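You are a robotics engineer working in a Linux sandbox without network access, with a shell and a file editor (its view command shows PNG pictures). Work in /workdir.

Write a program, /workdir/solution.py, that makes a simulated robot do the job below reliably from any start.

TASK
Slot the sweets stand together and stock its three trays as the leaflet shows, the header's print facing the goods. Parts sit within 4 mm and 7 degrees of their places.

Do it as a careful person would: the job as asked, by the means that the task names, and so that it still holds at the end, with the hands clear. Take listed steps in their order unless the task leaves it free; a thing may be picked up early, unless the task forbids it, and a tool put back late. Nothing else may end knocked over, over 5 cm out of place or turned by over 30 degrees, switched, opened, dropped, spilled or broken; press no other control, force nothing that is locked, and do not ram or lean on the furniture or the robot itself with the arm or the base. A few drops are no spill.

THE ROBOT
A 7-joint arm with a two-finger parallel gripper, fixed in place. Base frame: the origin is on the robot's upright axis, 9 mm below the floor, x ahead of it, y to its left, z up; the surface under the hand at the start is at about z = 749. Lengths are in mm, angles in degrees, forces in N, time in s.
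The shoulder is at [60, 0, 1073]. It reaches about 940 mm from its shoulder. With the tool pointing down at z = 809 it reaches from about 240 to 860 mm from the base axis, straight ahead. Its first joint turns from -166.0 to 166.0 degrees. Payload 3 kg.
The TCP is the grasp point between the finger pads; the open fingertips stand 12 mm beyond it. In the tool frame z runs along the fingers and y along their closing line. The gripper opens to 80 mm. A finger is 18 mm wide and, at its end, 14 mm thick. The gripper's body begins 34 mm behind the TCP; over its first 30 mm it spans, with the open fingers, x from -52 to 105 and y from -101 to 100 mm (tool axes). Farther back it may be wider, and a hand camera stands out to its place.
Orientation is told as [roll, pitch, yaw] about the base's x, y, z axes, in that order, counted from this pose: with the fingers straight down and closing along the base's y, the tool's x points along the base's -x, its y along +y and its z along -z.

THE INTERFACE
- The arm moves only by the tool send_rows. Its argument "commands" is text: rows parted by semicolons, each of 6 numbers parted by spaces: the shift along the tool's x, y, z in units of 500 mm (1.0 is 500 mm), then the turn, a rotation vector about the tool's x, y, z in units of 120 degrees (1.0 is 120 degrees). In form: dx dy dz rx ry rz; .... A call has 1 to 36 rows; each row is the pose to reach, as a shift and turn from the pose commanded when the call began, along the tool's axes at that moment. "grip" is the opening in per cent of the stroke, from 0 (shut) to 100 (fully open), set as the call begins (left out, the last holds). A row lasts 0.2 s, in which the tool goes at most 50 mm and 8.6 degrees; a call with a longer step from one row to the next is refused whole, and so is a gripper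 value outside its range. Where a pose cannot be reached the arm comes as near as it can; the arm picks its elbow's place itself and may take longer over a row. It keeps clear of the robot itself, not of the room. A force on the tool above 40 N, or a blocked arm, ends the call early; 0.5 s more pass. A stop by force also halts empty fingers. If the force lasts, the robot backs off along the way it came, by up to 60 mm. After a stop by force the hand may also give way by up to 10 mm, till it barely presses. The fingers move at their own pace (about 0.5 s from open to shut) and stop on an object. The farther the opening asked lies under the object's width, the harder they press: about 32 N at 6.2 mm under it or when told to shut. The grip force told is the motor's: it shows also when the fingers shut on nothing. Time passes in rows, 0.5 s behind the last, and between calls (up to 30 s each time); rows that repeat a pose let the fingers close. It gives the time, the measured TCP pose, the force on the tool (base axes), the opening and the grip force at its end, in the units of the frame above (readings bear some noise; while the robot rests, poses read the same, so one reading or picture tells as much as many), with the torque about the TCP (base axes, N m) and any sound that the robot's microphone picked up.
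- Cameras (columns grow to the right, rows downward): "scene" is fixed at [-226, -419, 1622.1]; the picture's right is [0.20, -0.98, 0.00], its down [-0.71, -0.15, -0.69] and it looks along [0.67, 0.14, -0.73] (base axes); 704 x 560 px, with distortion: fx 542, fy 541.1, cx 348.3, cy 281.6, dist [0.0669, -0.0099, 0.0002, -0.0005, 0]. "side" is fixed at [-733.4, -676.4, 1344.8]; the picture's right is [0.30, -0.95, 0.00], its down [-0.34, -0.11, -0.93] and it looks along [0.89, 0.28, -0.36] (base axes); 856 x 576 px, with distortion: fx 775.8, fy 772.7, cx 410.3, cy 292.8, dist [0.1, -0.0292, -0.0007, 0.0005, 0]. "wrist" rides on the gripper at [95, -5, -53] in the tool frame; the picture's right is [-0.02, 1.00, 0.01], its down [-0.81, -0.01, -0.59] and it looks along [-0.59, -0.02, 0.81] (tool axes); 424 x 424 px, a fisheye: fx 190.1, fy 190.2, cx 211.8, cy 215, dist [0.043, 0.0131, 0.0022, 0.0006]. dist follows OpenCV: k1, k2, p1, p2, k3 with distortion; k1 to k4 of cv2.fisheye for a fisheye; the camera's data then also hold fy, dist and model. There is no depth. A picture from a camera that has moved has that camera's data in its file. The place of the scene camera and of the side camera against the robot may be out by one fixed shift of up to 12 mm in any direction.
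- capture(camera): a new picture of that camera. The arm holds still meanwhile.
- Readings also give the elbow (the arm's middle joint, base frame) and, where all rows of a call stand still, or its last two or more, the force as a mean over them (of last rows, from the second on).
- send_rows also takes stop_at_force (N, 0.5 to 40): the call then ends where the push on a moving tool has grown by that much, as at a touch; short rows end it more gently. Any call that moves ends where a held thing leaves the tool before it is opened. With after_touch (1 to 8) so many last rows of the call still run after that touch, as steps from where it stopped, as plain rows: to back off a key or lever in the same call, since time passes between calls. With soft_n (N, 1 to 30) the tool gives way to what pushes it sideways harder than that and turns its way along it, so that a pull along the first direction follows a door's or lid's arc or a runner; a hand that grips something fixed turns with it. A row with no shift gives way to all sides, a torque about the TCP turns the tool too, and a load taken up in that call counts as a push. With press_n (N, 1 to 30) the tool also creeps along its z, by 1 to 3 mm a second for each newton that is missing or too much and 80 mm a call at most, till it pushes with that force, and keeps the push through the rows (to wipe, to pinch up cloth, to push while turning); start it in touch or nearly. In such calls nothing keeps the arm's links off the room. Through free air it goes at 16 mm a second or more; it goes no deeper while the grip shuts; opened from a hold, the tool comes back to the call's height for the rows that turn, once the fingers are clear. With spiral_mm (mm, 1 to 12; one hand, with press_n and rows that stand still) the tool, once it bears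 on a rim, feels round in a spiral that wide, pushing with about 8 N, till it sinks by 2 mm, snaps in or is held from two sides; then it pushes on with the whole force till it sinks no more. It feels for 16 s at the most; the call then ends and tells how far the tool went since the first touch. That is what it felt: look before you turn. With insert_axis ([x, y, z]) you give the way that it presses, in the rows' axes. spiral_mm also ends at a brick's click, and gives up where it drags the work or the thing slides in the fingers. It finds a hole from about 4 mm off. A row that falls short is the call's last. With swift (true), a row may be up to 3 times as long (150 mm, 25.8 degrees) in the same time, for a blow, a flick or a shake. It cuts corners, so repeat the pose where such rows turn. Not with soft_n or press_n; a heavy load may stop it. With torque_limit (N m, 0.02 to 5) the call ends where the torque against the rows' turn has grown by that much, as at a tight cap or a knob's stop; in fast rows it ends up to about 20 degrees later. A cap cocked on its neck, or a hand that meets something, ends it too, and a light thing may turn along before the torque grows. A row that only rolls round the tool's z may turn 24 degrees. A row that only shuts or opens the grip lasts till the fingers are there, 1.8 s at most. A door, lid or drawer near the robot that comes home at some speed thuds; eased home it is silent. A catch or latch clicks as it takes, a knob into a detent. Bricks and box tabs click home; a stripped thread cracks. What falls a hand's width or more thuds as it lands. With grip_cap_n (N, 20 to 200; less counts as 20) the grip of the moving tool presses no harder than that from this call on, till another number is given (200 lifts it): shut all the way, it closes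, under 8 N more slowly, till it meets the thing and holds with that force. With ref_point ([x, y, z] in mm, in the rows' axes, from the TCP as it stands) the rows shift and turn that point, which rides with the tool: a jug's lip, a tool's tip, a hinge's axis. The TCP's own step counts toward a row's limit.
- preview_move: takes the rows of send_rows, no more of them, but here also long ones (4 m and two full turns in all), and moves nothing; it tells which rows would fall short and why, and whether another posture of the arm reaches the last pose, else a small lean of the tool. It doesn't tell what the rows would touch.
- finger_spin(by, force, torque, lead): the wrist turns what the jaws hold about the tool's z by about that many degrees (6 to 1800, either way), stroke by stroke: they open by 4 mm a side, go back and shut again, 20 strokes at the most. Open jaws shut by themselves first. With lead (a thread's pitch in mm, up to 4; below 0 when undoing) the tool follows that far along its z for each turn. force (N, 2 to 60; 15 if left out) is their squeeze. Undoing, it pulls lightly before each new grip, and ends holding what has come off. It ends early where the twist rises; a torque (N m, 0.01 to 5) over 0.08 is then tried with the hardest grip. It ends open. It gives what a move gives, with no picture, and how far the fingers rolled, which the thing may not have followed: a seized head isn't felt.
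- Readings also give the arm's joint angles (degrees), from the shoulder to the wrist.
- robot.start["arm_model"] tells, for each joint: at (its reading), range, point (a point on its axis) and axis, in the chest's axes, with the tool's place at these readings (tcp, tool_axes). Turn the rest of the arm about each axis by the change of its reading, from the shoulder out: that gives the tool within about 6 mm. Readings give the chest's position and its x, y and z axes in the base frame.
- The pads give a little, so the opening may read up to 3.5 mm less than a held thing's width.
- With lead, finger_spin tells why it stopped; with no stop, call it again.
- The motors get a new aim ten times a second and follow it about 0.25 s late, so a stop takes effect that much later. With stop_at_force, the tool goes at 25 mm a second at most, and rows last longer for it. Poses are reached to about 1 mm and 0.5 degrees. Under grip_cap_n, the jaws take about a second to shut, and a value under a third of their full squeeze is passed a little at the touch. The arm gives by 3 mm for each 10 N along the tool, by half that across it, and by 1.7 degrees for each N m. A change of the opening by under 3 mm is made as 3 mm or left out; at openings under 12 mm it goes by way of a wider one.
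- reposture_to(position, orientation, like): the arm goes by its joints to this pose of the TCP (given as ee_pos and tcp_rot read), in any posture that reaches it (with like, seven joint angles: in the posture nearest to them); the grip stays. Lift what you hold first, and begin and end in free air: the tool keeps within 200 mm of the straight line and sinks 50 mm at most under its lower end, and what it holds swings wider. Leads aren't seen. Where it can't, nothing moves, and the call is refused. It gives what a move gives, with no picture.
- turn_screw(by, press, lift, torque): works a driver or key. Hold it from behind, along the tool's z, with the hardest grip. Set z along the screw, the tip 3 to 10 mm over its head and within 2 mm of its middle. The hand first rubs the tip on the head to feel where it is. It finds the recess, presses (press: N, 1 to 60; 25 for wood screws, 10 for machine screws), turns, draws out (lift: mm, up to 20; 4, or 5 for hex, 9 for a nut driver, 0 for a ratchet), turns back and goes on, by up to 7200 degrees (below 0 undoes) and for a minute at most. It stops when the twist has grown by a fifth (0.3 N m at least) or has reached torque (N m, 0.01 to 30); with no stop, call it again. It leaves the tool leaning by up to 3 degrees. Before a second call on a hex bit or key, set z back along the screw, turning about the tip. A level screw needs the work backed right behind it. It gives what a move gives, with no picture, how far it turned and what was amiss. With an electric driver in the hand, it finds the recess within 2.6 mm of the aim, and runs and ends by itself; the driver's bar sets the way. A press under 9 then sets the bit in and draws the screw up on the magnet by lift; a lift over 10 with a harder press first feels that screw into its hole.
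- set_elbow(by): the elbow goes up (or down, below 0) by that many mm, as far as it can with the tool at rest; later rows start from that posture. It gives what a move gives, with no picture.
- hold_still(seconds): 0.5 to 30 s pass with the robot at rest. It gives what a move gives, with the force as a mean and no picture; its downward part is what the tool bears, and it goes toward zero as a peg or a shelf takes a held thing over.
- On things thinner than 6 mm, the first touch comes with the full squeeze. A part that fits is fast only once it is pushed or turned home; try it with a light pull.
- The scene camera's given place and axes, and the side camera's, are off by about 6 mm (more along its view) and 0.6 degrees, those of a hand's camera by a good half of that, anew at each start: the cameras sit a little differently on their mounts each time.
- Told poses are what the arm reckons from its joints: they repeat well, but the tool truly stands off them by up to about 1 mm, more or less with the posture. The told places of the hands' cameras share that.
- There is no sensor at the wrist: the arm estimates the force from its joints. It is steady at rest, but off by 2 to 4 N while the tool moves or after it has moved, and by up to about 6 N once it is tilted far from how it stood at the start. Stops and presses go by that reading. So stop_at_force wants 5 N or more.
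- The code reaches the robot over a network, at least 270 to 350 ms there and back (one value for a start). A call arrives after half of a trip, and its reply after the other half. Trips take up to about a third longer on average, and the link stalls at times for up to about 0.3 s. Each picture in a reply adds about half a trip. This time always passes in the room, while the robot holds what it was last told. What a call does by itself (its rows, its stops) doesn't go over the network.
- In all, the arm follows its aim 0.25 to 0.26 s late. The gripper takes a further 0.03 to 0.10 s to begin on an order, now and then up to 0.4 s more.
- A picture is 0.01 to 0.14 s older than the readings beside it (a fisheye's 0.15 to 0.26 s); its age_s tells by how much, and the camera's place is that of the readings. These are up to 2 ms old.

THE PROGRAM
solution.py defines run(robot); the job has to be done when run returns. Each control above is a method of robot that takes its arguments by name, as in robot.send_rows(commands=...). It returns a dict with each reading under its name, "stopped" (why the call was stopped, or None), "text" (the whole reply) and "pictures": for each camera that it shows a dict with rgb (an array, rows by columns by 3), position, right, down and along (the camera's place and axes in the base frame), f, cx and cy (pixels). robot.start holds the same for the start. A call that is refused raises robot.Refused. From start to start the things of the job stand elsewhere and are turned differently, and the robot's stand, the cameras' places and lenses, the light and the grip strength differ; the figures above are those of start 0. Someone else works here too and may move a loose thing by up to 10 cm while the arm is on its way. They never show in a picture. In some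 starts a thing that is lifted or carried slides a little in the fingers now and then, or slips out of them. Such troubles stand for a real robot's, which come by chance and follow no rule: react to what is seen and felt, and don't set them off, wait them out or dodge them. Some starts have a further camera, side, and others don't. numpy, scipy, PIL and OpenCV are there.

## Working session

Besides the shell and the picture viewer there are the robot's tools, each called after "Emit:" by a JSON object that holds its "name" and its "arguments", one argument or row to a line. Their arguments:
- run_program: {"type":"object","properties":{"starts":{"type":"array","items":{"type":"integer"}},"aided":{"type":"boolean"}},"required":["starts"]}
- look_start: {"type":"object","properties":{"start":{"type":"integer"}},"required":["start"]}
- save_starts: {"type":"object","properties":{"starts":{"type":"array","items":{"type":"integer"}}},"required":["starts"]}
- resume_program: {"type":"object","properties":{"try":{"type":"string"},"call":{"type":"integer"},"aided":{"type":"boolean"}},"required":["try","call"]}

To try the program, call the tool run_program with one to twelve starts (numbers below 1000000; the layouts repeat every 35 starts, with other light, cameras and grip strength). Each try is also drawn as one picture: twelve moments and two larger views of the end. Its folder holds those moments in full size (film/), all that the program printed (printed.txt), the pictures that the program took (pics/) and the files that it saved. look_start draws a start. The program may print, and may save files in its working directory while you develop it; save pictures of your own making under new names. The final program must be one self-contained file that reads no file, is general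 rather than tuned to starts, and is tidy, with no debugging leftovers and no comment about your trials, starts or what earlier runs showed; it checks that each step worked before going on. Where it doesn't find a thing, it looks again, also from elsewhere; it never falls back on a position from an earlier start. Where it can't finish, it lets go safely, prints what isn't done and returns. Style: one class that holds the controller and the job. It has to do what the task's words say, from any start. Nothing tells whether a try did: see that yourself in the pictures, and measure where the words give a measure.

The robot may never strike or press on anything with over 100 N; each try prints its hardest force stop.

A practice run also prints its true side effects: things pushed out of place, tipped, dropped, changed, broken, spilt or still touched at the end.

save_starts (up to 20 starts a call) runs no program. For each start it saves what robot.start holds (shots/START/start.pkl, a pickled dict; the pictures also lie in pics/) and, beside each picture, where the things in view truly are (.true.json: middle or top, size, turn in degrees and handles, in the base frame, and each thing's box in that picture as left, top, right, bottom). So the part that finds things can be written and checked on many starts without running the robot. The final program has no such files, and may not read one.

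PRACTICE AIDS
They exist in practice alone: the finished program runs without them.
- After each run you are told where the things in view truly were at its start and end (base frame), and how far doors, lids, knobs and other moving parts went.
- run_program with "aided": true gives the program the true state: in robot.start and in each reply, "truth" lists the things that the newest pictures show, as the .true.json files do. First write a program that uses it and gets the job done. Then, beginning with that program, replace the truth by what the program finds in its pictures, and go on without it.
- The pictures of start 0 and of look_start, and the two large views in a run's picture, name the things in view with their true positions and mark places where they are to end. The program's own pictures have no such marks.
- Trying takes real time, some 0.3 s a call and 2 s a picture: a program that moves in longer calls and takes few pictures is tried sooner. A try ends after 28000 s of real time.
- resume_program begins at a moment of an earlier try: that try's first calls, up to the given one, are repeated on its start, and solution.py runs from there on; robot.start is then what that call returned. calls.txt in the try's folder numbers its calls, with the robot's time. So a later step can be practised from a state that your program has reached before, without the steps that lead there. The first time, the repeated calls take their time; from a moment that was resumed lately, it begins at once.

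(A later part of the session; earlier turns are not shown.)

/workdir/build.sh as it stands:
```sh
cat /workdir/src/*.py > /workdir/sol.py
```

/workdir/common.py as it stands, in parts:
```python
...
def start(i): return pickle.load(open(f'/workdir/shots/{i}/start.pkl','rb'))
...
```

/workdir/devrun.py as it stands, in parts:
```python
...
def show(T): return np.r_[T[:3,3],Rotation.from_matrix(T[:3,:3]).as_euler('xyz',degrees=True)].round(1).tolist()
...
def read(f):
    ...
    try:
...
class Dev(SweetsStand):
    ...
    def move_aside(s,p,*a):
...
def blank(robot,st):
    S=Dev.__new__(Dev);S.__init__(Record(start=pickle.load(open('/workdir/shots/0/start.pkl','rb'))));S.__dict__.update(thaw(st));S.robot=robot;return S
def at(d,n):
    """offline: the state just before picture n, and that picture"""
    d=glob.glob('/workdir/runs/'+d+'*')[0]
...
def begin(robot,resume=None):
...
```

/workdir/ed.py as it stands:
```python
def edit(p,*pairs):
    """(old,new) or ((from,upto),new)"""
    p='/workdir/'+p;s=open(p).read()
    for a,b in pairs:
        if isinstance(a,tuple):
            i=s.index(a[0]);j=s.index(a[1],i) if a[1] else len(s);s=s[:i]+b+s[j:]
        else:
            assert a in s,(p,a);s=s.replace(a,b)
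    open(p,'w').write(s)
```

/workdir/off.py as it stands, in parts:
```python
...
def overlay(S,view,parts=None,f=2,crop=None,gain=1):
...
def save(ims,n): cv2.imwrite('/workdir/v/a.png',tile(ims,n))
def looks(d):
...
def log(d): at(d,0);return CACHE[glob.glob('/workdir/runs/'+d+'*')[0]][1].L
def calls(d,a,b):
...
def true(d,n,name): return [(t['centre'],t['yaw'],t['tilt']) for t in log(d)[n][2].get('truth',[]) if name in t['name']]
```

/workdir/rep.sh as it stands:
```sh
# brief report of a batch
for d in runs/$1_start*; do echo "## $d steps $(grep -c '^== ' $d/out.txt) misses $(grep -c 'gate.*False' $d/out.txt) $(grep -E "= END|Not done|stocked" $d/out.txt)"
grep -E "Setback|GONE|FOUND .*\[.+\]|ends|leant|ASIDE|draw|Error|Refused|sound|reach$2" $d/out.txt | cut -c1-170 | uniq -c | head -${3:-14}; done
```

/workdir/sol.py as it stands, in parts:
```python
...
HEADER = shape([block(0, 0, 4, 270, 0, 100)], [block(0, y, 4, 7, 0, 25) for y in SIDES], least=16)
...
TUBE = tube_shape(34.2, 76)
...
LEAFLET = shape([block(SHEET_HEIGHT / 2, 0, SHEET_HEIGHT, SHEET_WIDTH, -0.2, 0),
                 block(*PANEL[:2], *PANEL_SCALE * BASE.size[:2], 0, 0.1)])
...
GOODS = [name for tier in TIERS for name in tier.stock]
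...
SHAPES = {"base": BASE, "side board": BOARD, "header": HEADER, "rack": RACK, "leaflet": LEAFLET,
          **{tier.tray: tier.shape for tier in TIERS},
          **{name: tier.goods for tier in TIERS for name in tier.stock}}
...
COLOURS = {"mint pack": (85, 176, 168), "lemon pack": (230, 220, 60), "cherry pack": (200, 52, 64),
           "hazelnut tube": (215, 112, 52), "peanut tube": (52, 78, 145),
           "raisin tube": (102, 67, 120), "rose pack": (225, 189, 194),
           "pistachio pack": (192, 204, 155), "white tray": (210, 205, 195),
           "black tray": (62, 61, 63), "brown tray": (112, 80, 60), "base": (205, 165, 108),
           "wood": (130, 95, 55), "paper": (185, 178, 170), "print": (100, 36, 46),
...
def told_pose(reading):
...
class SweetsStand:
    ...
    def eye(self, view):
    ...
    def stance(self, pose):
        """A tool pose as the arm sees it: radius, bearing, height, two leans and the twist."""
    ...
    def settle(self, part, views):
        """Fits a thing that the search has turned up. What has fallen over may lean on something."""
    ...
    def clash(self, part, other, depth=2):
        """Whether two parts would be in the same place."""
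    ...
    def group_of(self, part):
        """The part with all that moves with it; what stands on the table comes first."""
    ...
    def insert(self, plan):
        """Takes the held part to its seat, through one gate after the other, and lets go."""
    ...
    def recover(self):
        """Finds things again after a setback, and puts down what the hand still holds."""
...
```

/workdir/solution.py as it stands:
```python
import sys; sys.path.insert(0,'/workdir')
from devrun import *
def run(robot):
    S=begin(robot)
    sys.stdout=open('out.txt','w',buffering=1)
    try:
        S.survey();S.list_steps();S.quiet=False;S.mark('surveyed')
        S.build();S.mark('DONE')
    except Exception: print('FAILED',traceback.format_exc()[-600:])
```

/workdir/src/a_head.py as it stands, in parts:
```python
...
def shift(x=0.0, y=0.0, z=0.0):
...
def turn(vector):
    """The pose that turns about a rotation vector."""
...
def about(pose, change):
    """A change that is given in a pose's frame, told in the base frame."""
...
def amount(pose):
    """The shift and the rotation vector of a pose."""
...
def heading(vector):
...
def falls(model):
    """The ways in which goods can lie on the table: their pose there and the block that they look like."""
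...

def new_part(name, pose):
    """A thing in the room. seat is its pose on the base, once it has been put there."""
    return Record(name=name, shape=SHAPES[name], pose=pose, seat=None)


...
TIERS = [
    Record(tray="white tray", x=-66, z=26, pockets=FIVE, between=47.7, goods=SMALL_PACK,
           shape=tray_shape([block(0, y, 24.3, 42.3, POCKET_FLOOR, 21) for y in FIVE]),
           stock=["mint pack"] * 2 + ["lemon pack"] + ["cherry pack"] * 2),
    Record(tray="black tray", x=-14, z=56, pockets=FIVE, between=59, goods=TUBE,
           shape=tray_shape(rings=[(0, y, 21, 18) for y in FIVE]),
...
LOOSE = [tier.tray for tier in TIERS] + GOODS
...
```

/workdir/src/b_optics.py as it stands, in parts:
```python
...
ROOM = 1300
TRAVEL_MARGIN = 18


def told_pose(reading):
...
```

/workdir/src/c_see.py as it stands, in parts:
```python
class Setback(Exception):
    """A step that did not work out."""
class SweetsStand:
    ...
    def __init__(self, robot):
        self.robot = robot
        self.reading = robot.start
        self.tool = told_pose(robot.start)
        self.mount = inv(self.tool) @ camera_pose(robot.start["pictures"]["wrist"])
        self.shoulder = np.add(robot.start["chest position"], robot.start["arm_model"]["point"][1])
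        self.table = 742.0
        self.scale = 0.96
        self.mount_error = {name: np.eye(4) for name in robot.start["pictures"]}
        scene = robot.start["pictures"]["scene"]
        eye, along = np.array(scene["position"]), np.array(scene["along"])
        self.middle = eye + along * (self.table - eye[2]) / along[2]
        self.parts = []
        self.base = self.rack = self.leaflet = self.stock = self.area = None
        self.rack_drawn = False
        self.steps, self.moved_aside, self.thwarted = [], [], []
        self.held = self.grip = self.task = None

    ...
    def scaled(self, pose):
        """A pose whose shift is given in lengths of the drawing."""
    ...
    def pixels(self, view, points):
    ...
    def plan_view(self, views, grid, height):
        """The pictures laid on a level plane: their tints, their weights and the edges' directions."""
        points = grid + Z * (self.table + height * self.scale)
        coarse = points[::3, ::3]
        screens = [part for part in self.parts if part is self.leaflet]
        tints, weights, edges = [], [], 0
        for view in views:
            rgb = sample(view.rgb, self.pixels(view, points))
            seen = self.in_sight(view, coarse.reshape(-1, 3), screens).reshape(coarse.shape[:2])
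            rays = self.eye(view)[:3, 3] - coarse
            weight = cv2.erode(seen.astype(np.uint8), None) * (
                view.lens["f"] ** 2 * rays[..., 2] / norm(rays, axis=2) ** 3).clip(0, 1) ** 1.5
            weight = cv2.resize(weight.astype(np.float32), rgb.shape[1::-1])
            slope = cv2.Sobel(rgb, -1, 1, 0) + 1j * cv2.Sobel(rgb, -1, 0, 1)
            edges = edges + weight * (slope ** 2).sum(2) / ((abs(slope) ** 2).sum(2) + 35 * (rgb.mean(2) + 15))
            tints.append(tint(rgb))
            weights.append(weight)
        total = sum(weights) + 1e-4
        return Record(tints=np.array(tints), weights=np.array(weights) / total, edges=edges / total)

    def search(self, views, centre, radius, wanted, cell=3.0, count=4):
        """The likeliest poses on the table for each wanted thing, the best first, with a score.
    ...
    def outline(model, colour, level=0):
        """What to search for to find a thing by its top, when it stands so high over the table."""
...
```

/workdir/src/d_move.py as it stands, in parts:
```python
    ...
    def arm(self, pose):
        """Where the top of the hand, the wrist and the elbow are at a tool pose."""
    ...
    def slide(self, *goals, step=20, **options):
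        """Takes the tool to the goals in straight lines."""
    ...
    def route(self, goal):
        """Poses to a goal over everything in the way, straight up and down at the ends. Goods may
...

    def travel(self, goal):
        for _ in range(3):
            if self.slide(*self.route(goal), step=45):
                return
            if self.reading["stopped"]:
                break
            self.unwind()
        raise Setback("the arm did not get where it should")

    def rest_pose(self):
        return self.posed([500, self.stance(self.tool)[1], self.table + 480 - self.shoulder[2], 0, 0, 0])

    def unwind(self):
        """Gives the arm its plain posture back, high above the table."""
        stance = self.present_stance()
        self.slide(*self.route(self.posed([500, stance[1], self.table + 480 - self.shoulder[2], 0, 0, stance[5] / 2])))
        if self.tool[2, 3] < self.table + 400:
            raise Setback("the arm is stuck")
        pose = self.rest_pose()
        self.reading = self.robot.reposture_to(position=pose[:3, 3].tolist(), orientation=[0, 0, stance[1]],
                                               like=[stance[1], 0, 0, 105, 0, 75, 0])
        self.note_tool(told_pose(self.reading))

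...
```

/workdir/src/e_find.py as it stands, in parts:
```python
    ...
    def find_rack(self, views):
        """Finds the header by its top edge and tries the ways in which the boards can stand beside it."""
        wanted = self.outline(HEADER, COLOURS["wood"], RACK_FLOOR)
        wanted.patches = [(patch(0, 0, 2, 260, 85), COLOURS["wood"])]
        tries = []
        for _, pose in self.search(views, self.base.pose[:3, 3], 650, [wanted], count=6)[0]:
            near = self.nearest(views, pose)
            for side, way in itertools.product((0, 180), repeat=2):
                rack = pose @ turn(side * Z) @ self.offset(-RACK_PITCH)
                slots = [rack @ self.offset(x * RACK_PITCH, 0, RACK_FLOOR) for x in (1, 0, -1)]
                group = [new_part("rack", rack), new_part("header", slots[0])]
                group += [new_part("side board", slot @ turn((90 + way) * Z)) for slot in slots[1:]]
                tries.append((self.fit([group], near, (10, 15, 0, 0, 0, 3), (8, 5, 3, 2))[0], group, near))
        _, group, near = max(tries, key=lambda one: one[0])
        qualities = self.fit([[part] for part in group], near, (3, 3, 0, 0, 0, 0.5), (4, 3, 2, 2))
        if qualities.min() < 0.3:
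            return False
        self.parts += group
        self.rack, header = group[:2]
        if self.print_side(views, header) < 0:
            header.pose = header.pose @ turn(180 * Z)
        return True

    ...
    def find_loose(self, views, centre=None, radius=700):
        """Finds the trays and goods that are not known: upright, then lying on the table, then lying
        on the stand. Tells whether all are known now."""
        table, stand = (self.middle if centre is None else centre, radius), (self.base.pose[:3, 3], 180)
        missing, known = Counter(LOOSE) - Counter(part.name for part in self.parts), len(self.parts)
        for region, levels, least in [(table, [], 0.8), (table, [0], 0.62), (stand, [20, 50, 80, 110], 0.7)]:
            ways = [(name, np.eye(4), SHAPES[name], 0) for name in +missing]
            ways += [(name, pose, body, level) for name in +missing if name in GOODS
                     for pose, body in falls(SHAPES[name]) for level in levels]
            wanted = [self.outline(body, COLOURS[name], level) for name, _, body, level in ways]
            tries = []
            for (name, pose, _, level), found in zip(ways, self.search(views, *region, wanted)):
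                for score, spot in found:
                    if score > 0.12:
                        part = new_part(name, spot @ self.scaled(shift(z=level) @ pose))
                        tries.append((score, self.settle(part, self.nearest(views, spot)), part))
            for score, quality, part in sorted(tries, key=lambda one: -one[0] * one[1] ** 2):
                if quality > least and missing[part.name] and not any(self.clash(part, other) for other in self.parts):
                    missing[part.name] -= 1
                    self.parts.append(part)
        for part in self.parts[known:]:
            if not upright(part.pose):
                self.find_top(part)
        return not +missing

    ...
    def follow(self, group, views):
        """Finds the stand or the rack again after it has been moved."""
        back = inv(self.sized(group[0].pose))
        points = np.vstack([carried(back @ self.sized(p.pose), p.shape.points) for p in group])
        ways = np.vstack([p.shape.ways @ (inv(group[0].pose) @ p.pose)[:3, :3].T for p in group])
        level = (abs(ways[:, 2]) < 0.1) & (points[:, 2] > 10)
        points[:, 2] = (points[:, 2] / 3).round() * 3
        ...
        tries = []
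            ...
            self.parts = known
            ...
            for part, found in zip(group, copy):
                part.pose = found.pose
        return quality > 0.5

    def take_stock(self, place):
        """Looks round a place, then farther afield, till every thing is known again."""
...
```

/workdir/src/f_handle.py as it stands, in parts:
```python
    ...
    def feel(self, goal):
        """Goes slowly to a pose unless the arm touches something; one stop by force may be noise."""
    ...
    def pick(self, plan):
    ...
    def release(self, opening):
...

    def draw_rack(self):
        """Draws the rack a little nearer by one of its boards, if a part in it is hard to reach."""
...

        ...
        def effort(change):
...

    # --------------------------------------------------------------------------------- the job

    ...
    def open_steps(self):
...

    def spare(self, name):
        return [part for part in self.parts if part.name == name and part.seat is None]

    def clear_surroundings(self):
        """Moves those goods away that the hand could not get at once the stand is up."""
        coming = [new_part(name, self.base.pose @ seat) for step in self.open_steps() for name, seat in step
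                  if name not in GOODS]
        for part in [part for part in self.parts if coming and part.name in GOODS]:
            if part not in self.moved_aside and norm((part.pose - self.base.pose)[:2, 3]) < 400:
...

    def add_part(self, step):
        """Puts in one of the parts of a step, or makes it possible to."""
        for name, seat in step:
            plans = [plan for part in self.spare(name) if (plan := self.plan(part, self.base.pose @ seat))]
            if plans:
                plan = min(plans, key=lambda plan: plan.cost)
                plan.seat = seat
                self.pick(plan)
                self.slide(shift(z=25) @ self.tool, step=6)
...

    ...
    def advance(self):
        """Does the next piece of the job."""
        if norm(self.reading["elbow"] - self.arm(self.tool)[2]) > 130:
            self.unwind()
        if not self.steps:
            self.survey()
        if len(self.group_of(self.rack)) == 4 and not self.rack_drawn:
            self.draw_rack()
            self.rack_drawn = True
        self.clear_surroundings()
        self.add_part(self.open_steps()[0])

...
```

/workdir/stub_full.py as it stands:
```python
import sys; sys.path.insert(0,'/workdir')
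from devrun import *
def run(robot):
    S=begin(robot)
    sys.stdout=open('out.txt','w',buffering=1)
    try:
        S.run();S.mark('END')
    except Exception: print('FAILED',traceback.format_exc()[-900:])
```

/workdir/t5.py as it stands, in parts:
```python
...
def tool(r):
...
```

```bash
cd /workdir && python3 - <<'E'
from ed import edit
edit('src/f_handle.py',
(('    def draw_rack(','    # --------------------------------------------------------------------------------- the job'),'''    def effort(self, group, change):
        """What it would cost to put up the stand if the rack were moved."""
        known, total = self.parts, 0
        moved = [new_part(part.name, change @ part.pose) for part in group]
        self.parts = [part for part in known if part not in group] + moved
        for name, seat in itertools.chain(*self.steps[:-len(TIERS)]):
            plans = [] if name in LOOSE or total > HOPELESS else self.plans(name, seat)
            total += 0 if name in LOOSE else plans[0].cost if plans else HOPELESS
            self.parts.remove(plans[0].part if plans else self.spare(name)[0])
            self.parts.append(new_part(name, self.base.pose @ seat, seat))
        self.parts = known
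        return total

    def draw_rack(self):
        """Draws the rack a little by one of its boards, if a part in it is hard to reach."""
        group = self.group_of(self.rack)
        centre = shift(*self.rack.pose[:3, 3])
        inward = heading(self.shoulder - centre[:3, 3])
        plans = [plan for part in group[1:] if (plan := self.plan(part, part.pose))]
        bound, best = self.effort(group, np.eye(4)) - 22, None
        print("   effort", round(bound + 22))
        for (pull, aside), angle in itertools.product(
                [(0, 0), (20, 0), (38, 0), (38, 45), (38, -45)], (0, -11, 11, -22, 22)):
            change = shift(*pull * turn((inward + aside) * Z)[:3, 0]) @ about(centre, turn(angle * Z))
            cost = pull / 8 + abs(angle) / 4
            if plans and cost + 20 < bound and not any(
                    self.clash(new_part(part.name, change @ part.pose), other, -8)
                    for part in group for other in self.parts if other not in group):
                cost += self.effort(group, change)
                if cost < bound:
                    bound, best = cost, change
        if best is not None:
            print("   draw", amount(inv(centre) @ best @ centre).round(), round(bound))
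            plan = min(plans, key=lambda plan: plan.cost)
            self.pick(plan)
            self.rack_drawn, poses = True, [best @ part.pose for part in group]
            self.feel(shift(z=2) @ best @ self.tool)
            self.release(plan.opening)
            for part, pose in zip(group, poses):
                part.pose = pose

'''),
('''    def clear_surroundings(self):''','''    def plans(self, name, seat):
        """The ways to fill a seat, the best first."""
        plans = [plan for part in self.spare(name) if (plan := self.plan(part, self.base.pose @ seat))]
        return sorted(plans, key=lambda plan: plan.cost)

    def clear_surroundings(self):'''),
('''            plans = [plan for part in self.spare(name) if (plan := self.plan(part, self.base.pose @ seat))]
            if plans:
                plan = min(plans, key=lambda plan: plan.cost)
                plan.seat''','''            for plan in self.plans(name, seat)[:1]:
                plan.seat'''),
('''            self.draw_rack()
            self.rack_drawn = True
''','''            self.draw_rack()
'''))
edit('src/a_head.py',('def new_part(name, pose):','def new_part(name, pose, seat=None):'),('pose=pose, seat=None)','pose=pose, seat=seat)'))
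edit('src/b_optics.py',('TRAVEL_MARGIN = 18\n','TRAVEL_MARGIN = 18\nHOPELESS = 1000\n'))
E
sh build.sh; time python3 sim.py '019*' '018_start4' '018_start9' '018_start12' '016_start5' '016_start7'
```

```text
   effort 2029
   draw [-29. -24.   0.   0.   0. -22.] 69
runs/019_start10 ok [('side board', 28), ('DRAW', 0)]
   effort 2014
   draw [ -5. -19.   0.   0.   0.   0.] 62
runs/019_start11 ok [('DRAW', 0), ('ASIDE mint pack', 0)]
   effort 30
runs/019_start13 ok []
   effort 28
runs/019_start14 ok []
   effort 57
runs/019_start15 ok [('ASIDE rose pack', 0), ('ASIDE lemon pack', 0)]
   effort 34
runs/019_start8 ok [('ASIDE rose pack', 0)]
   effort 47
runs/018_start4 ok [('ASIDE rose pack', 0)]
   effort 1038
   draw [-12. -36.   0.   0.   0.   0.] 47
runs/018_start9 ok [('DRAW', 0), ('ASIDE mint pack', 0)]
   effort 30
runs/018_start12 ok [('ASIDE pistachio pack', 0)]
   effort 29
runs/016_start5 ok [('mint pack', 29), ('ASIDE pistachio pack', 0)]
   effort 29
runs/016_start7 ok [('ASIDE mint pack', 0)]
real	4m16.816s
user	4m16.391s
sys	0m0.178s
```

```bash
cd /workdir && python3 - <<'E'
from ed import edit
edit('src/f_handle.py',
('''        for name, seat in itertools.chain(*self.steps[:-len(TIERS)]):
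''','''        for name, seat in self.open_frame():
'''),
('''        """Draws the rack a little by one of its boards, if a part in it is hard to reach."""''',
'''        """Draws the rack by one of its parts, if a part in it is hard to reach. It stays near its place."""'''),
('centre = shift(*self.rack.pose[:3, 3])','centre = shift(*self.rack_place[:3, 3])'),
('''            change = shift(*pull * turn((inward + aside) * Z)[:3, 0]) @ about(centre, turn(angle * Z))
''','''            change = (shift(*pull * turn((inward + aside) * Z)[:3, 0]) @ about(centre, turn(angle * Z))
                      @ self.rack_place @ inv(self.rack.pose))
'''),
('self.rack_drawn, poses = True, [best','poses = [best'),
('''                part.pose = pose

    # ---''','''                part.pose = pose
        return best is not None

    # ---'''),
('''    def spare(self, name):''','''    def open_frame(self):
        """The open seats of the stand's own parts."""
        return [(name, seat) for step in self.open_steps() for name, seat in step if name not in GOODS]

    def spare(self, name):'''),
('''        coming = [new_part(name, self.base.pose @ seat) for step in self.open_steps() for name, seat in step
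                  if name not in GOODS]
''','''        coming = [new_part(name, self.base.pose @ seat) for name, seat in self.open_frame()]
'''),
(' == 4 and not self.rack_drawn:',' == 4:'),
('''        for name, seat in step:
            if any(self.move_aside(part, self.base.pose @ seat) for part in self.spare(name) if name in LOOSE):
                return
''','''        for name, seat in step:
            if any(self.move_aside(part, self.base.pose @ seat) for part in self.spare(name) if name in LOOSE):
                return
        if step[0][0] not in LOOSE and self.draw_rack():
            return
'''))
edit('src/c_see.py',('''self.stock = self.area = None
        self.rack_drawn = False
''','''self.stock = self.area = self.rack_place = None
'''))
edit('src/e_find.py',('''        self.rack, header = group[:2]
''','''        self.rack, header, self.rack_place = *group[:2], group[0].pose
'''),
('''                part.pose = found.pose
''','''                part.pose = found.pose
            if group[0] is self.rack:
                self.rack_place = self.rack.pose
'''))
edit('devrun.py',("S.robot=robot;return S","S.robot=robot\n    if S.rack and S.rack_place is None: S.rack_place=S.rack.pose\n    return S"))
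E
sh build.sh; cat > t1.py <<'E'
from off import *
calls('019_start13',354,361);calls('019_start14',265,271)
E
python3 t1.py; grep "== " runs/019_start13/out.txt | sed -n 16,21p;grep "== " runs/019_start14/out.txt | sed -n 8,12p
```

```text
354 send {'stop_at_force': 9} [826.8, 108.8, 811.5] [0.1, -24.8, 82.4] [-0.8, -1.9, 2.5] 65.1 
355 send {'grip': 0.0, 'grip_cap_n': 20} [826.8, 108.7, 811.7] [0.2, -24.8, 82.4] [-0.8, -1.7, 2.4] 46.8 
356 send {} [826.2, 108.7, 836.6] [0.1, -24.8, 82.4] [1.9, 0.7, 1.6] 46.8 
357 send {} [671.3, 299.0, 900.3] [0.3, -22.7, 83.0] [3.3, -0.4, 2.7] 18.3 stopped in row 11: the held th
358 send {} [671.4, 298.9, 925.3] [0.3, -22.7, 83.0] [3.1, -0.6, 0.1] 0.0 
359 send {} [673.8, 292.7, 995.8] [-0.2, 0.0, 116.1] [1.5, -0.5, 1.3] 0.0 
360 capt {}
265 send {} [620.5, 124.8, 1000.8] [0.0, 0.1, 33.4] [0.0, 0.2, 0.2] 0.0 stopped in row 15: the held th
266 send {} [620.3, 125.0, 1025.8] [0.1, 0.1, 33.3] [-0.9, -0.4, 0.1] 0.0 
267 send {} [621.7, 118.6, 997.1] [0.0, 0.2, 102.7] [0.1, -0.5, 1.6] 0.0 
268 capt {}
269 send {} [614.2, 123.0, 1017.1] [0.3, -0.2, 12.5] [-0.9, -0.1, -0.1] 0.0 
270 capt {}
== peanut tube @317 t=757 cpu=81
== hazelnut tube @334 t=798 cpu=85
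== rose pack @350 t=835 cpu=89
== rose pack @388 t=919 cpu=98
== pistachio pack @404 t=959 cpu=100
== pistachio pack @420 t=996 cpu=102
== header @155 t=384 cpu=55
== header @166 t=415 cpu=57
== mint pack @241 t=542 cpu=70
== mint pack @257 t=579 cpu=71
== mint pack @272 t=617 cpu=73
```

```bash
cd /workdir && cat > stub_slip.py <<'E'
import sys; sys.path.insert(0,'/workdir')
from devrun import *
def run(robot):
    d,mark,name,c=('019_start13',350,'rose',(826,108)) if robot.start['t']>800 else ('019_start14',257,'mint',None)
    S=begin(robot,(d,mark))
    sys.stdout=open('out.txt','w',buffering=1)
    S.tool=told_pose(robot.start);S.quiet=False
    S.parts.remove(min((p for p in S.parts if name in p.name and p.seat is None),key=lambda p:norm(p.pose[:2,3]-(c or 0))))
    try:
        S.recover();S.run();S.mark('END')
    except Exception: print('FAILED',traceback.format_exc()[-900:])
E
cp stub_slip.py solution.py; grep -A8 "== mint pack @241" runs/019_start14/out.txt | cut -c1-150;  grep -A8 "== mint pack @257" runs/019_start14/out.txt | cut -c1-150
```

```text
== mint pack @241 t=542 cpu=70
   plan mint pack cost 4.1 open 18/10 rise 0.0 [0.0, 0.0, 42.1, 0.0, 0.0, 0.0] [604.0, 0.0, -288.0, -0.0, 0.0, 45.0]
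   width 37.7 37.8 19.6
   gate [0 0] [0. 0.] True [-1.   0.2 -5. ] 0.6
   off [-0.   1.1 -0.2  0.1  0.1  0.3] [0.7, 0.6, 3.2]
   sits mint pack [0.85 0.53 0.75 0.68] [-0.7  0.9  0. ] [ 0.  -0.1]
== mint pack @257 t=579 cpu=71
   plan mint pack cost 9.7 open 17/10 rise 3.3 [0.0, 0.0, 54.1, 0.0, 0.0, -90.0] [675.0, -14.0, -276.0, -0.0, 0.0, -15.0]
   width 20.5 20.4 17.6
== mint pack @257 t=579 cpu=71
   plan mint pack cost 9.7 open 17/10 rise 3.3 [0.0, 0.0, 54.1, 0.0, 0.0, -90.0] [675.0, -14.0, -276.0, -0.0, 0.0, -15.0]
   width 20.5 20.4 17.6
  !265 [0.0, 0.2, 0.2] ['heard: thud', 'stopped in row 15: the held thing left the tool']
SETBACK the mint pack slipped out
FOUND True []
== mint pack @272 t=617 cpu=73
   plan mint pack cost 9.7 open 17/10 rise 3.3 [0.0, 0.0, 54.1, 0.0, 0.0, -90.0] [674.0, -14.0, -276.0, -0.0, 0.0, -14.0]
GONE [('mint pack', [715.0, -160.0])] 275
```

Emit:
{"name": "resume_program", "arguments": {
  "try": "019_start13",
  "call": 357,
  "aided": true
}}

```text
start 13: the program ran to its end; ended at 1090 s after 94 calls; force stops 0; side effects: none; picture: runs/020_start13/film.png
truly, at the start (base frame, mm): side board middle [262.0, 674.0, 832.0], turned 47.0 degrees; side board middle [284.0, 698.0, 832.0], turned 47.0 degrees; white stand tray middle [209.0, 626.0, 753.0], turned -44.0 degrees; mint gum pack middle [748.0, 241.0, 771.0], turned -6.0 degrees; mint gum pack middle [520.0, -91.0, 771.0], turned -171.0 degrees; lemon drop pack middle [584.0, 70.0, 771.0], turned -161.0 degrees; cherry drop pack middle [554.0, 115.0, 771.0], turned 25.0 degrees; cherry drop pack middle [636.0, 246.0, 771.0], turned -143.0 degrees; black stand tray middle [73.0, 530.0, 753.0], turned -56.0 degrees; hazelnut tube middle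 [741.0, 79.0, 778.0], turned 109.0 degrees; peanut tube middle [382.0, 123.0, 778.0], turned -151.0 degrees; raisin tube middle [662.0, 70.0, 778.0], turned 93.0 degrees; peanut tube middle [752.0, 197.0, 778.0], turned -142.0 degrees; hazelnut tube middle [602.0, 355.0, 778.0], turned 33.0 degrees; brown stand tray middle [131.0, 574.0, 753.0], turned -58.0 degrees; rose delight pack middle [827.0, 109.0, 778.0], turned 172.0 degrees
truly, at the end (base frame, mm): side board middle [491.0, 384.0, 831.0], turned -5.0 degrees; side board middle [263.0, 406.0, 831.0], turned -5.0 degrees; white stand tray middle [371.0, 333.0, 781.0], turned 175.0 degrees; mint gum pack middle [328.0, 336.0, 804.0], turned -5.0 degrees; mint gum pack middle [286.0, 341.0, 804.0], turned -5.0 degrees; lemon drop pack middle [371.0, 332.0, 804.0], turned 174.0 degrees; cherry drop pack middle [455.0, 325.0, 804.0], turned -5.0 degrees; cherry drop pack middle [412.0, 329.0, 804.0], turned 175.0 degrees; black stand tray middle [376.0, 382.0, 809.0], turned 175.0 degrees; hazelnut tube middle [291.0, 390.0, 839.0], turned 154.0 degrees; peanut tube middle [417.0, 379.0, 839.0], turned 55.0 degrees; raisin tube middle [376.0, 383.0, 839.0], turned -134.0 degrees; peanut tube middle [333.0, 386.0, 839.0], turned -42.0 degrees; hazelnut tube middle [460.0, 374.0, 839.0], turned 128.0 degrees; brown stand tray middle [380.0, 431.0, 837.0], turned 175.0 degrees; rose delight pack middle [458.0, 423.0, 867.0], turned 174.0 degrees
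```

```bash
cd /workdir && head -24 runs/020_start13/out.txt | cut -c1-170; tail -2 runs/020_start13/out.txt; sed -i "s/'mint',None/'mint',(715,-160)/" stub_slip.py; cp stub_slip.py solution.py
```

```text
   top 0.08 0.15 27
FOUND True [('rose pack', [705.2, 246.9, 758.3, 120.3, 89.5, 24.0])]
== rose pack @14 t=893 cpu=4
   plan rose pack cost 17.8 open 17/10 rise 0.0 [0.0, 0.0, 69.4, 0.0, -25.0, 0.0] [644.0, 2.0, -261.0, 16.0, -19.0, 40.0]
   width 46.8 47.0 18.1
   SLID 22 [-1.0, 0.3, -2.1, -0.0, 0.4, 0.0]
   SLID 25 [0.5, 0.1, 1.0, 0.0, -0.9, -0.0]
   gate [0 0] [0. 0.] True [-0.4  0.2 -3.6] 1.6
   off [-0.   0.6  0.6 -0.   0.  -0.2] [1.4, -1.5, 8.5]
   sits rose pack [1.08 0.62 0.64 0.61] [-0.8  0.7  0. ] [-0.1 -0.2]
== pistachio pack @30 t=934 cpu=6
   plan pistachio pack cost 22.3 open 17/10 rise 10.6 [0.0, 0.0, 74.4, 0.0, -8.0, 0.0] [491.0, 20.0, -256.0, 5.0, 6.0, 137.0]
   width 46.8 47.0 17.5
   gate [0 0] [0. 0.] True [-0.2 -0.4 -4.8] 1.3
   off [-0.  -0.   9.9 -0.1 -0.2 -0.2] [1.7, -1.8, 1.3]
   sits pistachio pack [1.08 0.63 0.98 0.63] [-0.9 -0.   0. ] [-0.  -0.2]
== pistachio pack @46 t=972 cpu=10
   plan pistachio pack cost 22.6 open 17/10 rise 10.6 [0.0, 0.0, 74.4, 0.0, -8.0, 0.0] [544.0, 27.0, -256.0, 8.0, -2.0, 74.0]
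   width 46.8 47.0 16.2
   gate [0 0] [0. 0.] True [-0.1  0.6 -4.9] 2.7
   off [ 0.2  1.3  8.9  0.  -0.1  0.1] [0.1, -0.5, 2.8]
   sits pistachio pack [1.07 0.68 0.98 0.66] [-0.7  0.8  0. ] [ 0.  -0.2]
== rose pack @62 t=1007 cpu=13
   plan rose pack cost 31.2 open 17/10 rise 0.0 [-6.4, 0.0, 35.4, -0.0, 58.0, 180.0] [675.0, 18.0, -308.0, 29.0, -14.0, 66.0]
The stand is built and stocked.
== END @94 t=1090 cpu=23
```

Emit:
{"name": "resume_program", "arguments": {
  "try": "019_start14",
  "call": 265,
  "aided": true
}}

```text
start 14: the program ran to its end; ended at 1412 s after 329 calls; force stops 0; side effects: none; picture: runs/021_start14/film.png
truly, at the start (base frame, mm): side board middle [487.0, 563.0, 836.0], turned 34.0 degrees; side board middle [515.0, 582.0, 836.0], turned 34.0 degrees; white stand tray middle [216.0, 527.0, 754.0], turned -61.0 degrees; mint gum pack middle [663.0, 5.0, 773.0], turned -45.0 degrees; mint gum pack middle [715.0, -160.0, 773.0], turned -28.0 degrees; lemon drop pack middle [557.0, -155.0, 773.0], turned -123.0 degrees; cherry drop pack middle [340.0, 143.0, 773.0], turned 84.0 degrees; cherry drop pack middle [789.0, -115.0, 773.0], turned 68.0 degrees; black stand tray middle [126.0, 506.0, 754.0], turned -66.0 degrees; hazelnut tube middle [707.0, 175.0, 781.0], turned -76.0 degrees; peanut tube middle [722.0, -4.0, 781.0], turned 166.0 degrees; raisin tube middle [419.0, -7.0, 781.0], turned -99.0 degrees; peanut tube middle [487.0, 87.0, 781.0], turned 27.0 degrees; hazelnut tube middle [350.0, 218.0, 781.0], turned -149.0 degrees; brown stand tray middle [290.0, 583.0, 754.0], turned -70.0 degrees; rose delight pack middle [588.0, 17.0, 780.0], turned 56.0 degrees
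truly, at the end (base frame, mm): side board middle [501.0, 159.0, 835.0], turned -80.0 degrees; side board middle [462.0, 391.0, 835.0], turned -80.0 degrees; white stand tray middle [419.0, 263.0, 783.0], turned -80.0 degrees; mint gum pack middle [404.0, 349.0, 807.0], turned -80.0 degrees; mint gum pack middle [412.0, 306.0, 807.0], turned 100.0 degrees; lemon drop pack middle [418.0, 263.0, 807.0], turned -80.0 degrees; cherry drop pack middle [433.0, 178.0, 807.0], turned 100.0 degrees; cherry drop pack middle [426.0, 220.0, 807.0], turned 100.0 degrees; black stand tray middle [468.0, 272.0, 812.0], turned -80.0 degrees; hazelnut tube middle [482.0, 186.0, 844.0], turned -79.0 degrees; peanut tube middle [647.0, 230.0, 761.0], turned 166.0 degrees; raisin tube middle [468.0, 271.0, 844.0], turned 130.0 degrees; peanut tube middle [461.0, 314.0, 844.0], turned 77.0 degrees; hazelnut tube middle [453.0, 358.0, 844.0], turned -159.0 degrees; brown stand tray middle [517.0, 281.0, 841.0], turned 100.0 degrees; rose delight pack middle [572.0, -90.0, 780.0], turned 90.0 degrees
```

```bash
cd /workdir && head -30 runs/021_start14/out.txt | cut -c1-170; sh rep.sh 021
```

```text
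   top 0.38 0.54 9
FOUND True [('mint pack', [607.6, 75.6, 762.8, -89.7, -0.8, 115.3])]
== mint pack @14 t=640 cpu=4
   plan lemon pack cost 4.0 open 18/10 rise 0.0 [0.0, 0.0, 42.1, 0.0, 0.0, 180.0] [521.0, -17.0, -288.0, -0.0, 0.0, -16.0]
   width 37.7 37.8 19.4
   gate [0 0] [0. 0.] True [-0.4  0.9 -5.3] 0.4
   off [-0.4  1.2 -0.2  0.  -0.3  0.2] [-0.1, -0.2, 4.2]
   sits lemon pack [0.94 0.6  0.77 0.65] [-0.3  1.4  0. ] [0. 0.]
== mint pack @30 t=674 cpu=6
   plan cherry pack cost 10.1 open 17/10 rise 3.3 [0.0, 0.0, 54.1, 0.0, 0.0, -90.0] [738.0, -9.0, -276.0, -0.0, 0.0, 76.0]
   width 20.5 20.4 17.7
   gate [0 0] [0. 0.] True [-0.9  0.1 -5.2] 0.9
   off [-0.9  0.8  2.2 -0.1 -0.1 -0.1] [-0.3, 0.7, 1.1]
   sits cherry pack [1.   0.44 0.36 0.81] [-0.5  0.5  0. ] [0.1 0. ]
== mint pack @47 t=714 cpu=9
   plan cherry pack cost 14.7 open 17/10 rise 3.3 [0.0, 0.0, 55.3, 0.0, 8.0, 90.0] [315.0, 27.0, -274.0, -7.0, 4.0, 57.0]
   width 20.5 20.4 18.3
   gate [0 0] [0. 0.] True [-0.8  0.  -4.8] 1.5
   off [-1.   0.7  1.7 -0.4  0.1  0.2] [-0.9, -0.4, 0.6]
   sits cherry pack [1.04 0.4  0.54 0.46] [-1.1  0.7  0. ] [ 0.1 -0. ]
== mint pack @63 t=746 cpu=11
ASIDE mint pack False
   plan rose pack cost 4.0 open 18/10 rise 0.0 [0.0, 0.0, 56.7, 0.0, 0.0, 180.0] [529.0, 2.0, -273.0, -0.0, 0.0, -36.0]
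   width 48.3 48.3 19.5
  !69 [-0.3, 0.0, -0.6] ['stopped in row 4: the held thing left the tool']
Setback: the rose pack slipped out
FOUND True [('rose pack', [589.7, 17.0, 743.4, 0.0, 0.0, 147.5])]
== mint pack @76 t=795 cpu=26
ASIDE mint pack False
   plan rose pack cost 4.0 open 18/10 rise 0.0 [0.0, 0.0, 56.7, 0.0, 0.0, 180.0] [530.0, 2.0, -273.0, -0.0, 0.0, -34.0]
## runs/021_start14 steps 16 misses 1 Not done: peanut tube, rose pack, pistachio pack, pistachio pack, rose pack
== END @329 t=1412 cpu=113
      1 FOUND True [('mint pack', [607.6, 75.6, 762.8, -89.7, -0.8, 115.3])]
      1 ASIDE mint pack False
      1 Setback: the rose pack slipped out
      1 FOUND True [('rose pack', [589.7, 17.0, 743.4, 0.0, 0.0, 147.5])]
      1 ASIDE mint pack False
      1 ASIDE rose pack True
      2 ASIDE mint pack True
      1 Setback: the peanut tube slipped out
      1    ends [3.8 5.6]
      2 Setback: cannot get hold of the peanut tube
      1   !288 [0.5, -0.1, -0.4] ["out of reach, approached as far as the arm can: row 5 (row 5: the arm would meet the robot's body; short by 10.0 mm and 1.0 degrees)"]
      1   !289 [-0.1, 1.1, 0.8] ["out of reach, approached as far as the arm can: row 2 (row 2: the arm would meet the robot's body; short by 9.0 mm and 0.0 degrees)"]
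      1 Setback: the arm is stuck
      1   !297 [1.4, -0.8, -0.6] ["out of reach, approached as far as the arm can: row 4 (row 4: the arm would meet the robot's body; short by 5.0 mm and 2.0 degrees)"]
```

```bash
cd /workdir && grep -n -B4 -A44 "peanut tube slipped" runs/021_start14/out.txt | cut -c1-170
```

```text
57-== peanut tube @149 t=998 cpu=53
58-   plan peanut tube cost 11.0 open 18/10 rise 0.0 [0.0, 0.0, 58.5, 0.0, -8.0, 0.0] [664.0, -0.0, -271.0, 0.0, -8.0, 0.0]
59-   width 32.7 33.0 19.7
60-  !156 [0.2, -0.1, 0.2] ['heard: thud', 'stopped in row 12: the held thing left the tool']
61:Setback: the peanut tube slipped out
62-FOUND False []
63-FOUND False []
64-FOUND False []
65-== peanut tube @187 t=1091 cpu=76
66-   plan peanut tube cost 11.9 open 18/10 rise 0.0 [0.0, 0.0, 58.5, 0.0, -8.0, 0.0] [436.0, 11.0, -271.0, -2.0, -8.0, -11.0]
67-   width 32.9 33.0 19.5
68-   gate [0 0] [0. 0.] True [-0.6  0.8 -5.2] -0.3
69-   off [ 0.3  1.8 -0.2 -0.2 -0.   0.1] [0.6, -0.6, 2.6]
70-   sits peanut tube [1.06 0.73 0.41 0.63] [-0.1  1.3  0. ] [ 0.2 -0. ]
71-== raisin tube @203 t=1135 cpu=80
72-   plan raisin tube cost 12.2 open 18/10 rise 0.0 [0.0, 0.0, 58.5, 0.0, -8.0, 180.0] [361.0, -1.0, -271.0, -0.0, 8.0, 181.0]
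73-   width 32.4 33.0 19.6
74-   gate [0 0] [0. 0.] True [-0.6  0.5 -4.4] 0.4
75-   off [ 0.4  1.8 -0.7  0.1  0.1 -0.3] [1.1, 0.0, 2.8]
76-   sits raisin tube [1.04 0.67 0.66 0.63] [-0.4  0.8 -0. ] [ 0.2 -0.1]
77-== peanut tube @220 t=1177 cpu=84
78-   plan hazelnut tube cost 6.6 open 18/10 rise 0.0 [0.0, 0.0, 66.5, 0.0, 8.0, 20.0] [672.0, 15.0, -263.0, -1.0, 8.0, 5.0]
79-   width 32.9 33.0 19.9
80-   gate [0 0] [0. 0.] False [-0.1  0.4 -2.1] 6.4
81-   SLID 234 [-0.2, -0.0, 1.5, -0.0, 2.2, -0.0]
82-   gate [0 0] [0. 0.] True [ 0.7  0.3 -3. ] 4.1
83-  !237 [0.1, -0.2, 0.1] ['stopped in row 7: F']
84-   off [ 0.1  0.8 11.1 -0.4  0.1  0.1] [0.1, -0.2, 0.1]
85-   SLID 238 [-0.9, -0.0, 6.6, 0.0, 2.1, -0.0]
86-   ends [3.8 5.6]
87-   sits hazelnut tube [1.06 0.56 0.96 0.69] [-0.5  0.5 -0. ] [ 0.1 -0.2]
88-== peanut tube @241 t=1219 cpu=88
89-Setback: cannot get hold of the peanut tube
90-FOUND False []
91-FOUND False []
92-FOUND False []
93-== peanut tube @272 t=1289 cpu=106
94-Setback: cannot get hold of the peanut tube
95-FOUND False []
96-  !288 [0.5, -0.1, -0.4] ["out of reach, approached as far as the arm can: row 5 (row 5: the arm would meet the robot's body; short by 10.0 mm and 1.0 degrees)"]
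97-UNWIND [163.8, 31.6, -113.0, 122.1, 29.8, 73.6, -23.0]
98-  !289 [-0.1, 1.1, 0.8] ["out of reach, approached as far as the arm can: row 2 (row 2: the arm would meet the robot's body; short by 9.0 mm and 0.0 degrees)"]
99-Setback: the arm is stuck
100-FOUND False []
101-  !297 [1.4, -0.8, -0.6] ["out of reach, approached as far as the arm can: row 4 (row 4: the arm would meet the robot's body; short by 5.0 mm and 2.0 degrees)"]
102-UNWIND [163.9, 28.0, -101.8, 130.8, 32.2, 59.8, 36.5]
103-  !298 [1.0, 1.4, 0.7] ["out of reach, approached as far as the arm can: row 1 (row 1: the arm would meet the robot's body; short by 14.0 mm and 0.0 degrees)"]
104-Setback: the arm is stuck
105-  !299 [0.4, -0.2, 1.6] ["out of reach, approached as far as the arm can: row 2 (row 2: the arm would meet the robot's body; short by 6.0 mm and 0.0 degrees)"]
```

```bash
cd /workdir && cat > t1.py <<'E'
from off import *
d='021_start14';L=log(d);S=at(d,10)[0]
print([(n,int(S.stance(told_pose(o))[5]),int(o['joint angles'][2]),int(norm(o['elbow']-S.arm(told_pose(o))[2]))) for n,(m,k,o) in enumerate(L) if m=='send_rows' and (154<n<190 or 240<n<290)])
N=[n for n in looks(d) if n>156][:3];V=[at(d,n)[1] for n in N];S=at(d,N[0])[0];ims=[];c=(647,230)
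print([true(d,n,'peanut') for n in N])
for v in V:
    x,y=S.pixels(v,np.array([[*c,S.table+15]]))[0].astype(int).clip(45,379)
    ims.append(overlay(S,v,[],f=4,crop=(x-45,y-45,x+45,y+45)))
save(ims,3)
pose,body=falls(TUBE)[0]
for sc,spot in S.search(V,np.array(c),200,[S.outline(body,COLOURS['peanut tube'])])[0]:
    p=new_part('peanut tube',spot@S.scaled(pose));print(round(sc,2),show(spot),S.settle(p,V))
E
python3 t1.py
```

```text
[(155, 0, -23, 69), (156, 5, -25, 13), (157, 5, -25, 10), (158, 90, -18, 15), (160, 0, -27, 22), (162, -70, -30, 27), (164, 0, -46, 59), (166, 0, -37, 40), (168, 0, -27, 28), (170, 0, -15, 14), (172, 0, -6, 5), (174, 0, 6, 6), (176, 60, 8, 7), (178, 59, -3, 2), (180, 60, -16, 14), (182, 60, -24, 21), (184, 59, -36, 33), (186, 60, -46, 46), (188, 60, -46, 45), (189, -11, -32, 28), (242, -4, -32, 7), (243, 90, -38, 47), (245, 0, -28, 29), (247, -70, -19, 18), (249, 0, -46, 58), (251, 0, -37, 41), (253, 0, -24, 26), (255, 0, -16, 15), (257, 0, -3, 3), (259, 0, 5, 5), (261, 59, 7, 6), (263, 60, -5, 4), (265, 59, -13, 10), (267, 60, -26, 22), (269, 59, -33, 30), (271, 60, -44, 43), (273, 60, -46, 44), (274, 90, -40, 60), (276, 0, -55, 93), (278, -70, -66, 136), (280, 0, -120, 101), (282, 0, -115, 130), (284, 0, -112, 158), (286, 0, -111, 186), (288, 0, -113, 156), (289, 0, -114, 157)]
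[[([647.0, 230.0, 761.0], 166.0, 90), ([487.0, 87.0, 781.0], 27.0, 0)], [([647.0, 230.0, 761.0], 166.0, 90), ([487.0, 87.0, 781.0], 27.0, 0)], [([647.0, 230.0, 761.0], 166.0, 90), ([487.0, 87.0, 781.0], 27.0, 0)]]
0.11 [648.0, 231.0, 743.4, 0.0, 0.0, 78.9] 0.803375570015642
0.11 [654.0, 267.0, 743.4, 0.0, 0.0, 78.9] 0.616746500513867
0.1 [477.0, 66.0, 743.4, 0.0, 0.0, 63.2] 0.268960421045413
0.07 [465.0, 84.0, 743.4, 0.0, 0.0, 157.9] 0.2668989333907195
```

View /workdir/v/a.png

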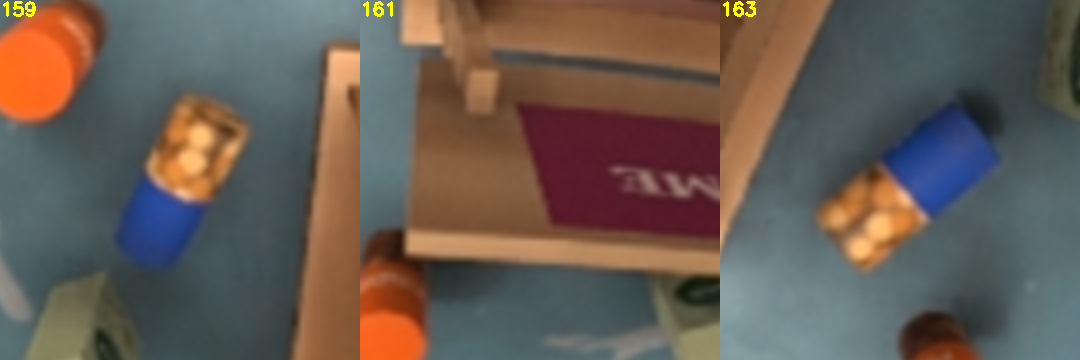

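```bash
cd /workdir && python3 - <<'E'
from ed import edit
edit('src/c_see.py',('screens = [part for part in self.parts if part is self.leaflet]','screens = [part for part in self.parts if part.shape in (LEAFLET, HEADER)]'))
edit('src/e_find.py',('''            wanted = [self.outline(body, COLOURS[name], level) for name, _, body, level in ways]
''','''            wanted = [self.outline(body, COLOURS[name], level - SHAPES[name].round * pose[2, 3])
                      for name, pose, body, level in ways]
'''),('if score > 0.12:','if score > 0.1:'))
edit('src/d_move.py',
(('    def travel(self, goal):','    def rest_pose('),'''    def travel(self, goal):
        """Takes the tool to a goal. The elbow drifts aside as the arm works, so it is set right at times."""
        drift = norm(self.reading["elbow"] - self.arm(self.tool)[2])
        if not self.held and (drift > 130 or abs(self.reading["joint angles"][2]) > 60):
            self.unwind()
        for _ in range(3):
            if self.slide(*self.route(goal), step=45):
                return
            if self.reading["stopped"]:
                break
            self.unwind()
        raise Setback("the arm did not get where it should")

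'''),
('if self.tool[2, 3] < self.table + 400:','if self.tool[2, 3] < self.table + 360:'))
edit('src/f_handle.py',('''        if norm(self.reading["elbow"] - self.arm(self.tool)[2]) > 130:
            self.unwind()
''',''))
E
sh build.sh; cat > t1.py <<'E'
from off import *
d='021_start14'
N=[n for n in looks(d) if n>156][:3];V=[at(d,n)[1] for n in N];S=at(d,N[0])[0];c=(647,230)
pose,body=falls(TUBE)[0]
for lv in (-17,-12):
  for sc,spot in S.search(V,np.array(c),200,[S.outline(body,COLOURS['peanut tube'],lv)])[0]:
    p=new_part('peanut tube',spot@S.scaled(pose));print(round(sc,2),show(spot),S.settle(p,V))
# how often would the new unwind rule fire, and at which stance
for d in ('019_start10','019_start15','019_start8','019_start13'):
    L=read('runs/'+d+'/log.pkl');print(d,[(n,int(o['joint angles'][2])) for n,(m,k,o) in enumerate(L) if m=='send_rows' and 'grip' in k and abs(o['joint angles'][2])>60])
E
python3 t1.py; cp stub_full.py solution.py
```

```text
0.24 [648.0, 231.0, 743.4, 0.0, 0.0, 71.1] 0.8072362345366487
0.19 [657.0, 267.0, 743.4, 0.0, 0.0, 78.9] 0.6274266301682366
0.09 [477.0, 63.0, 743.4, 0.0, 0.0, 63.2] 0.22205145893595948
0.08 [633.0, 249.0, 743.4, 0.0, 0.0, 173.7] 0.29154488378781007
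0.25 [648.0, 231.0, 743.4, 0.0, 0.0, 78.9] 0.803375570015642
0.19 [657.0, 267.0, 743.4, 0.0, 0.0, 78.9] 0.6274266301682366
0.09 [672.0, 243.0, 743.4, 0.0, 0.0, 165.8] 0.2641804481685511
0.09 [477.0, 63.0, 743.4, 0.0, 0.0, 71.1] 0.3287670509015013
019_start10 []
019_start15 []
019_start8 [(43, 64), (46, 60)]
019_start13 []
```

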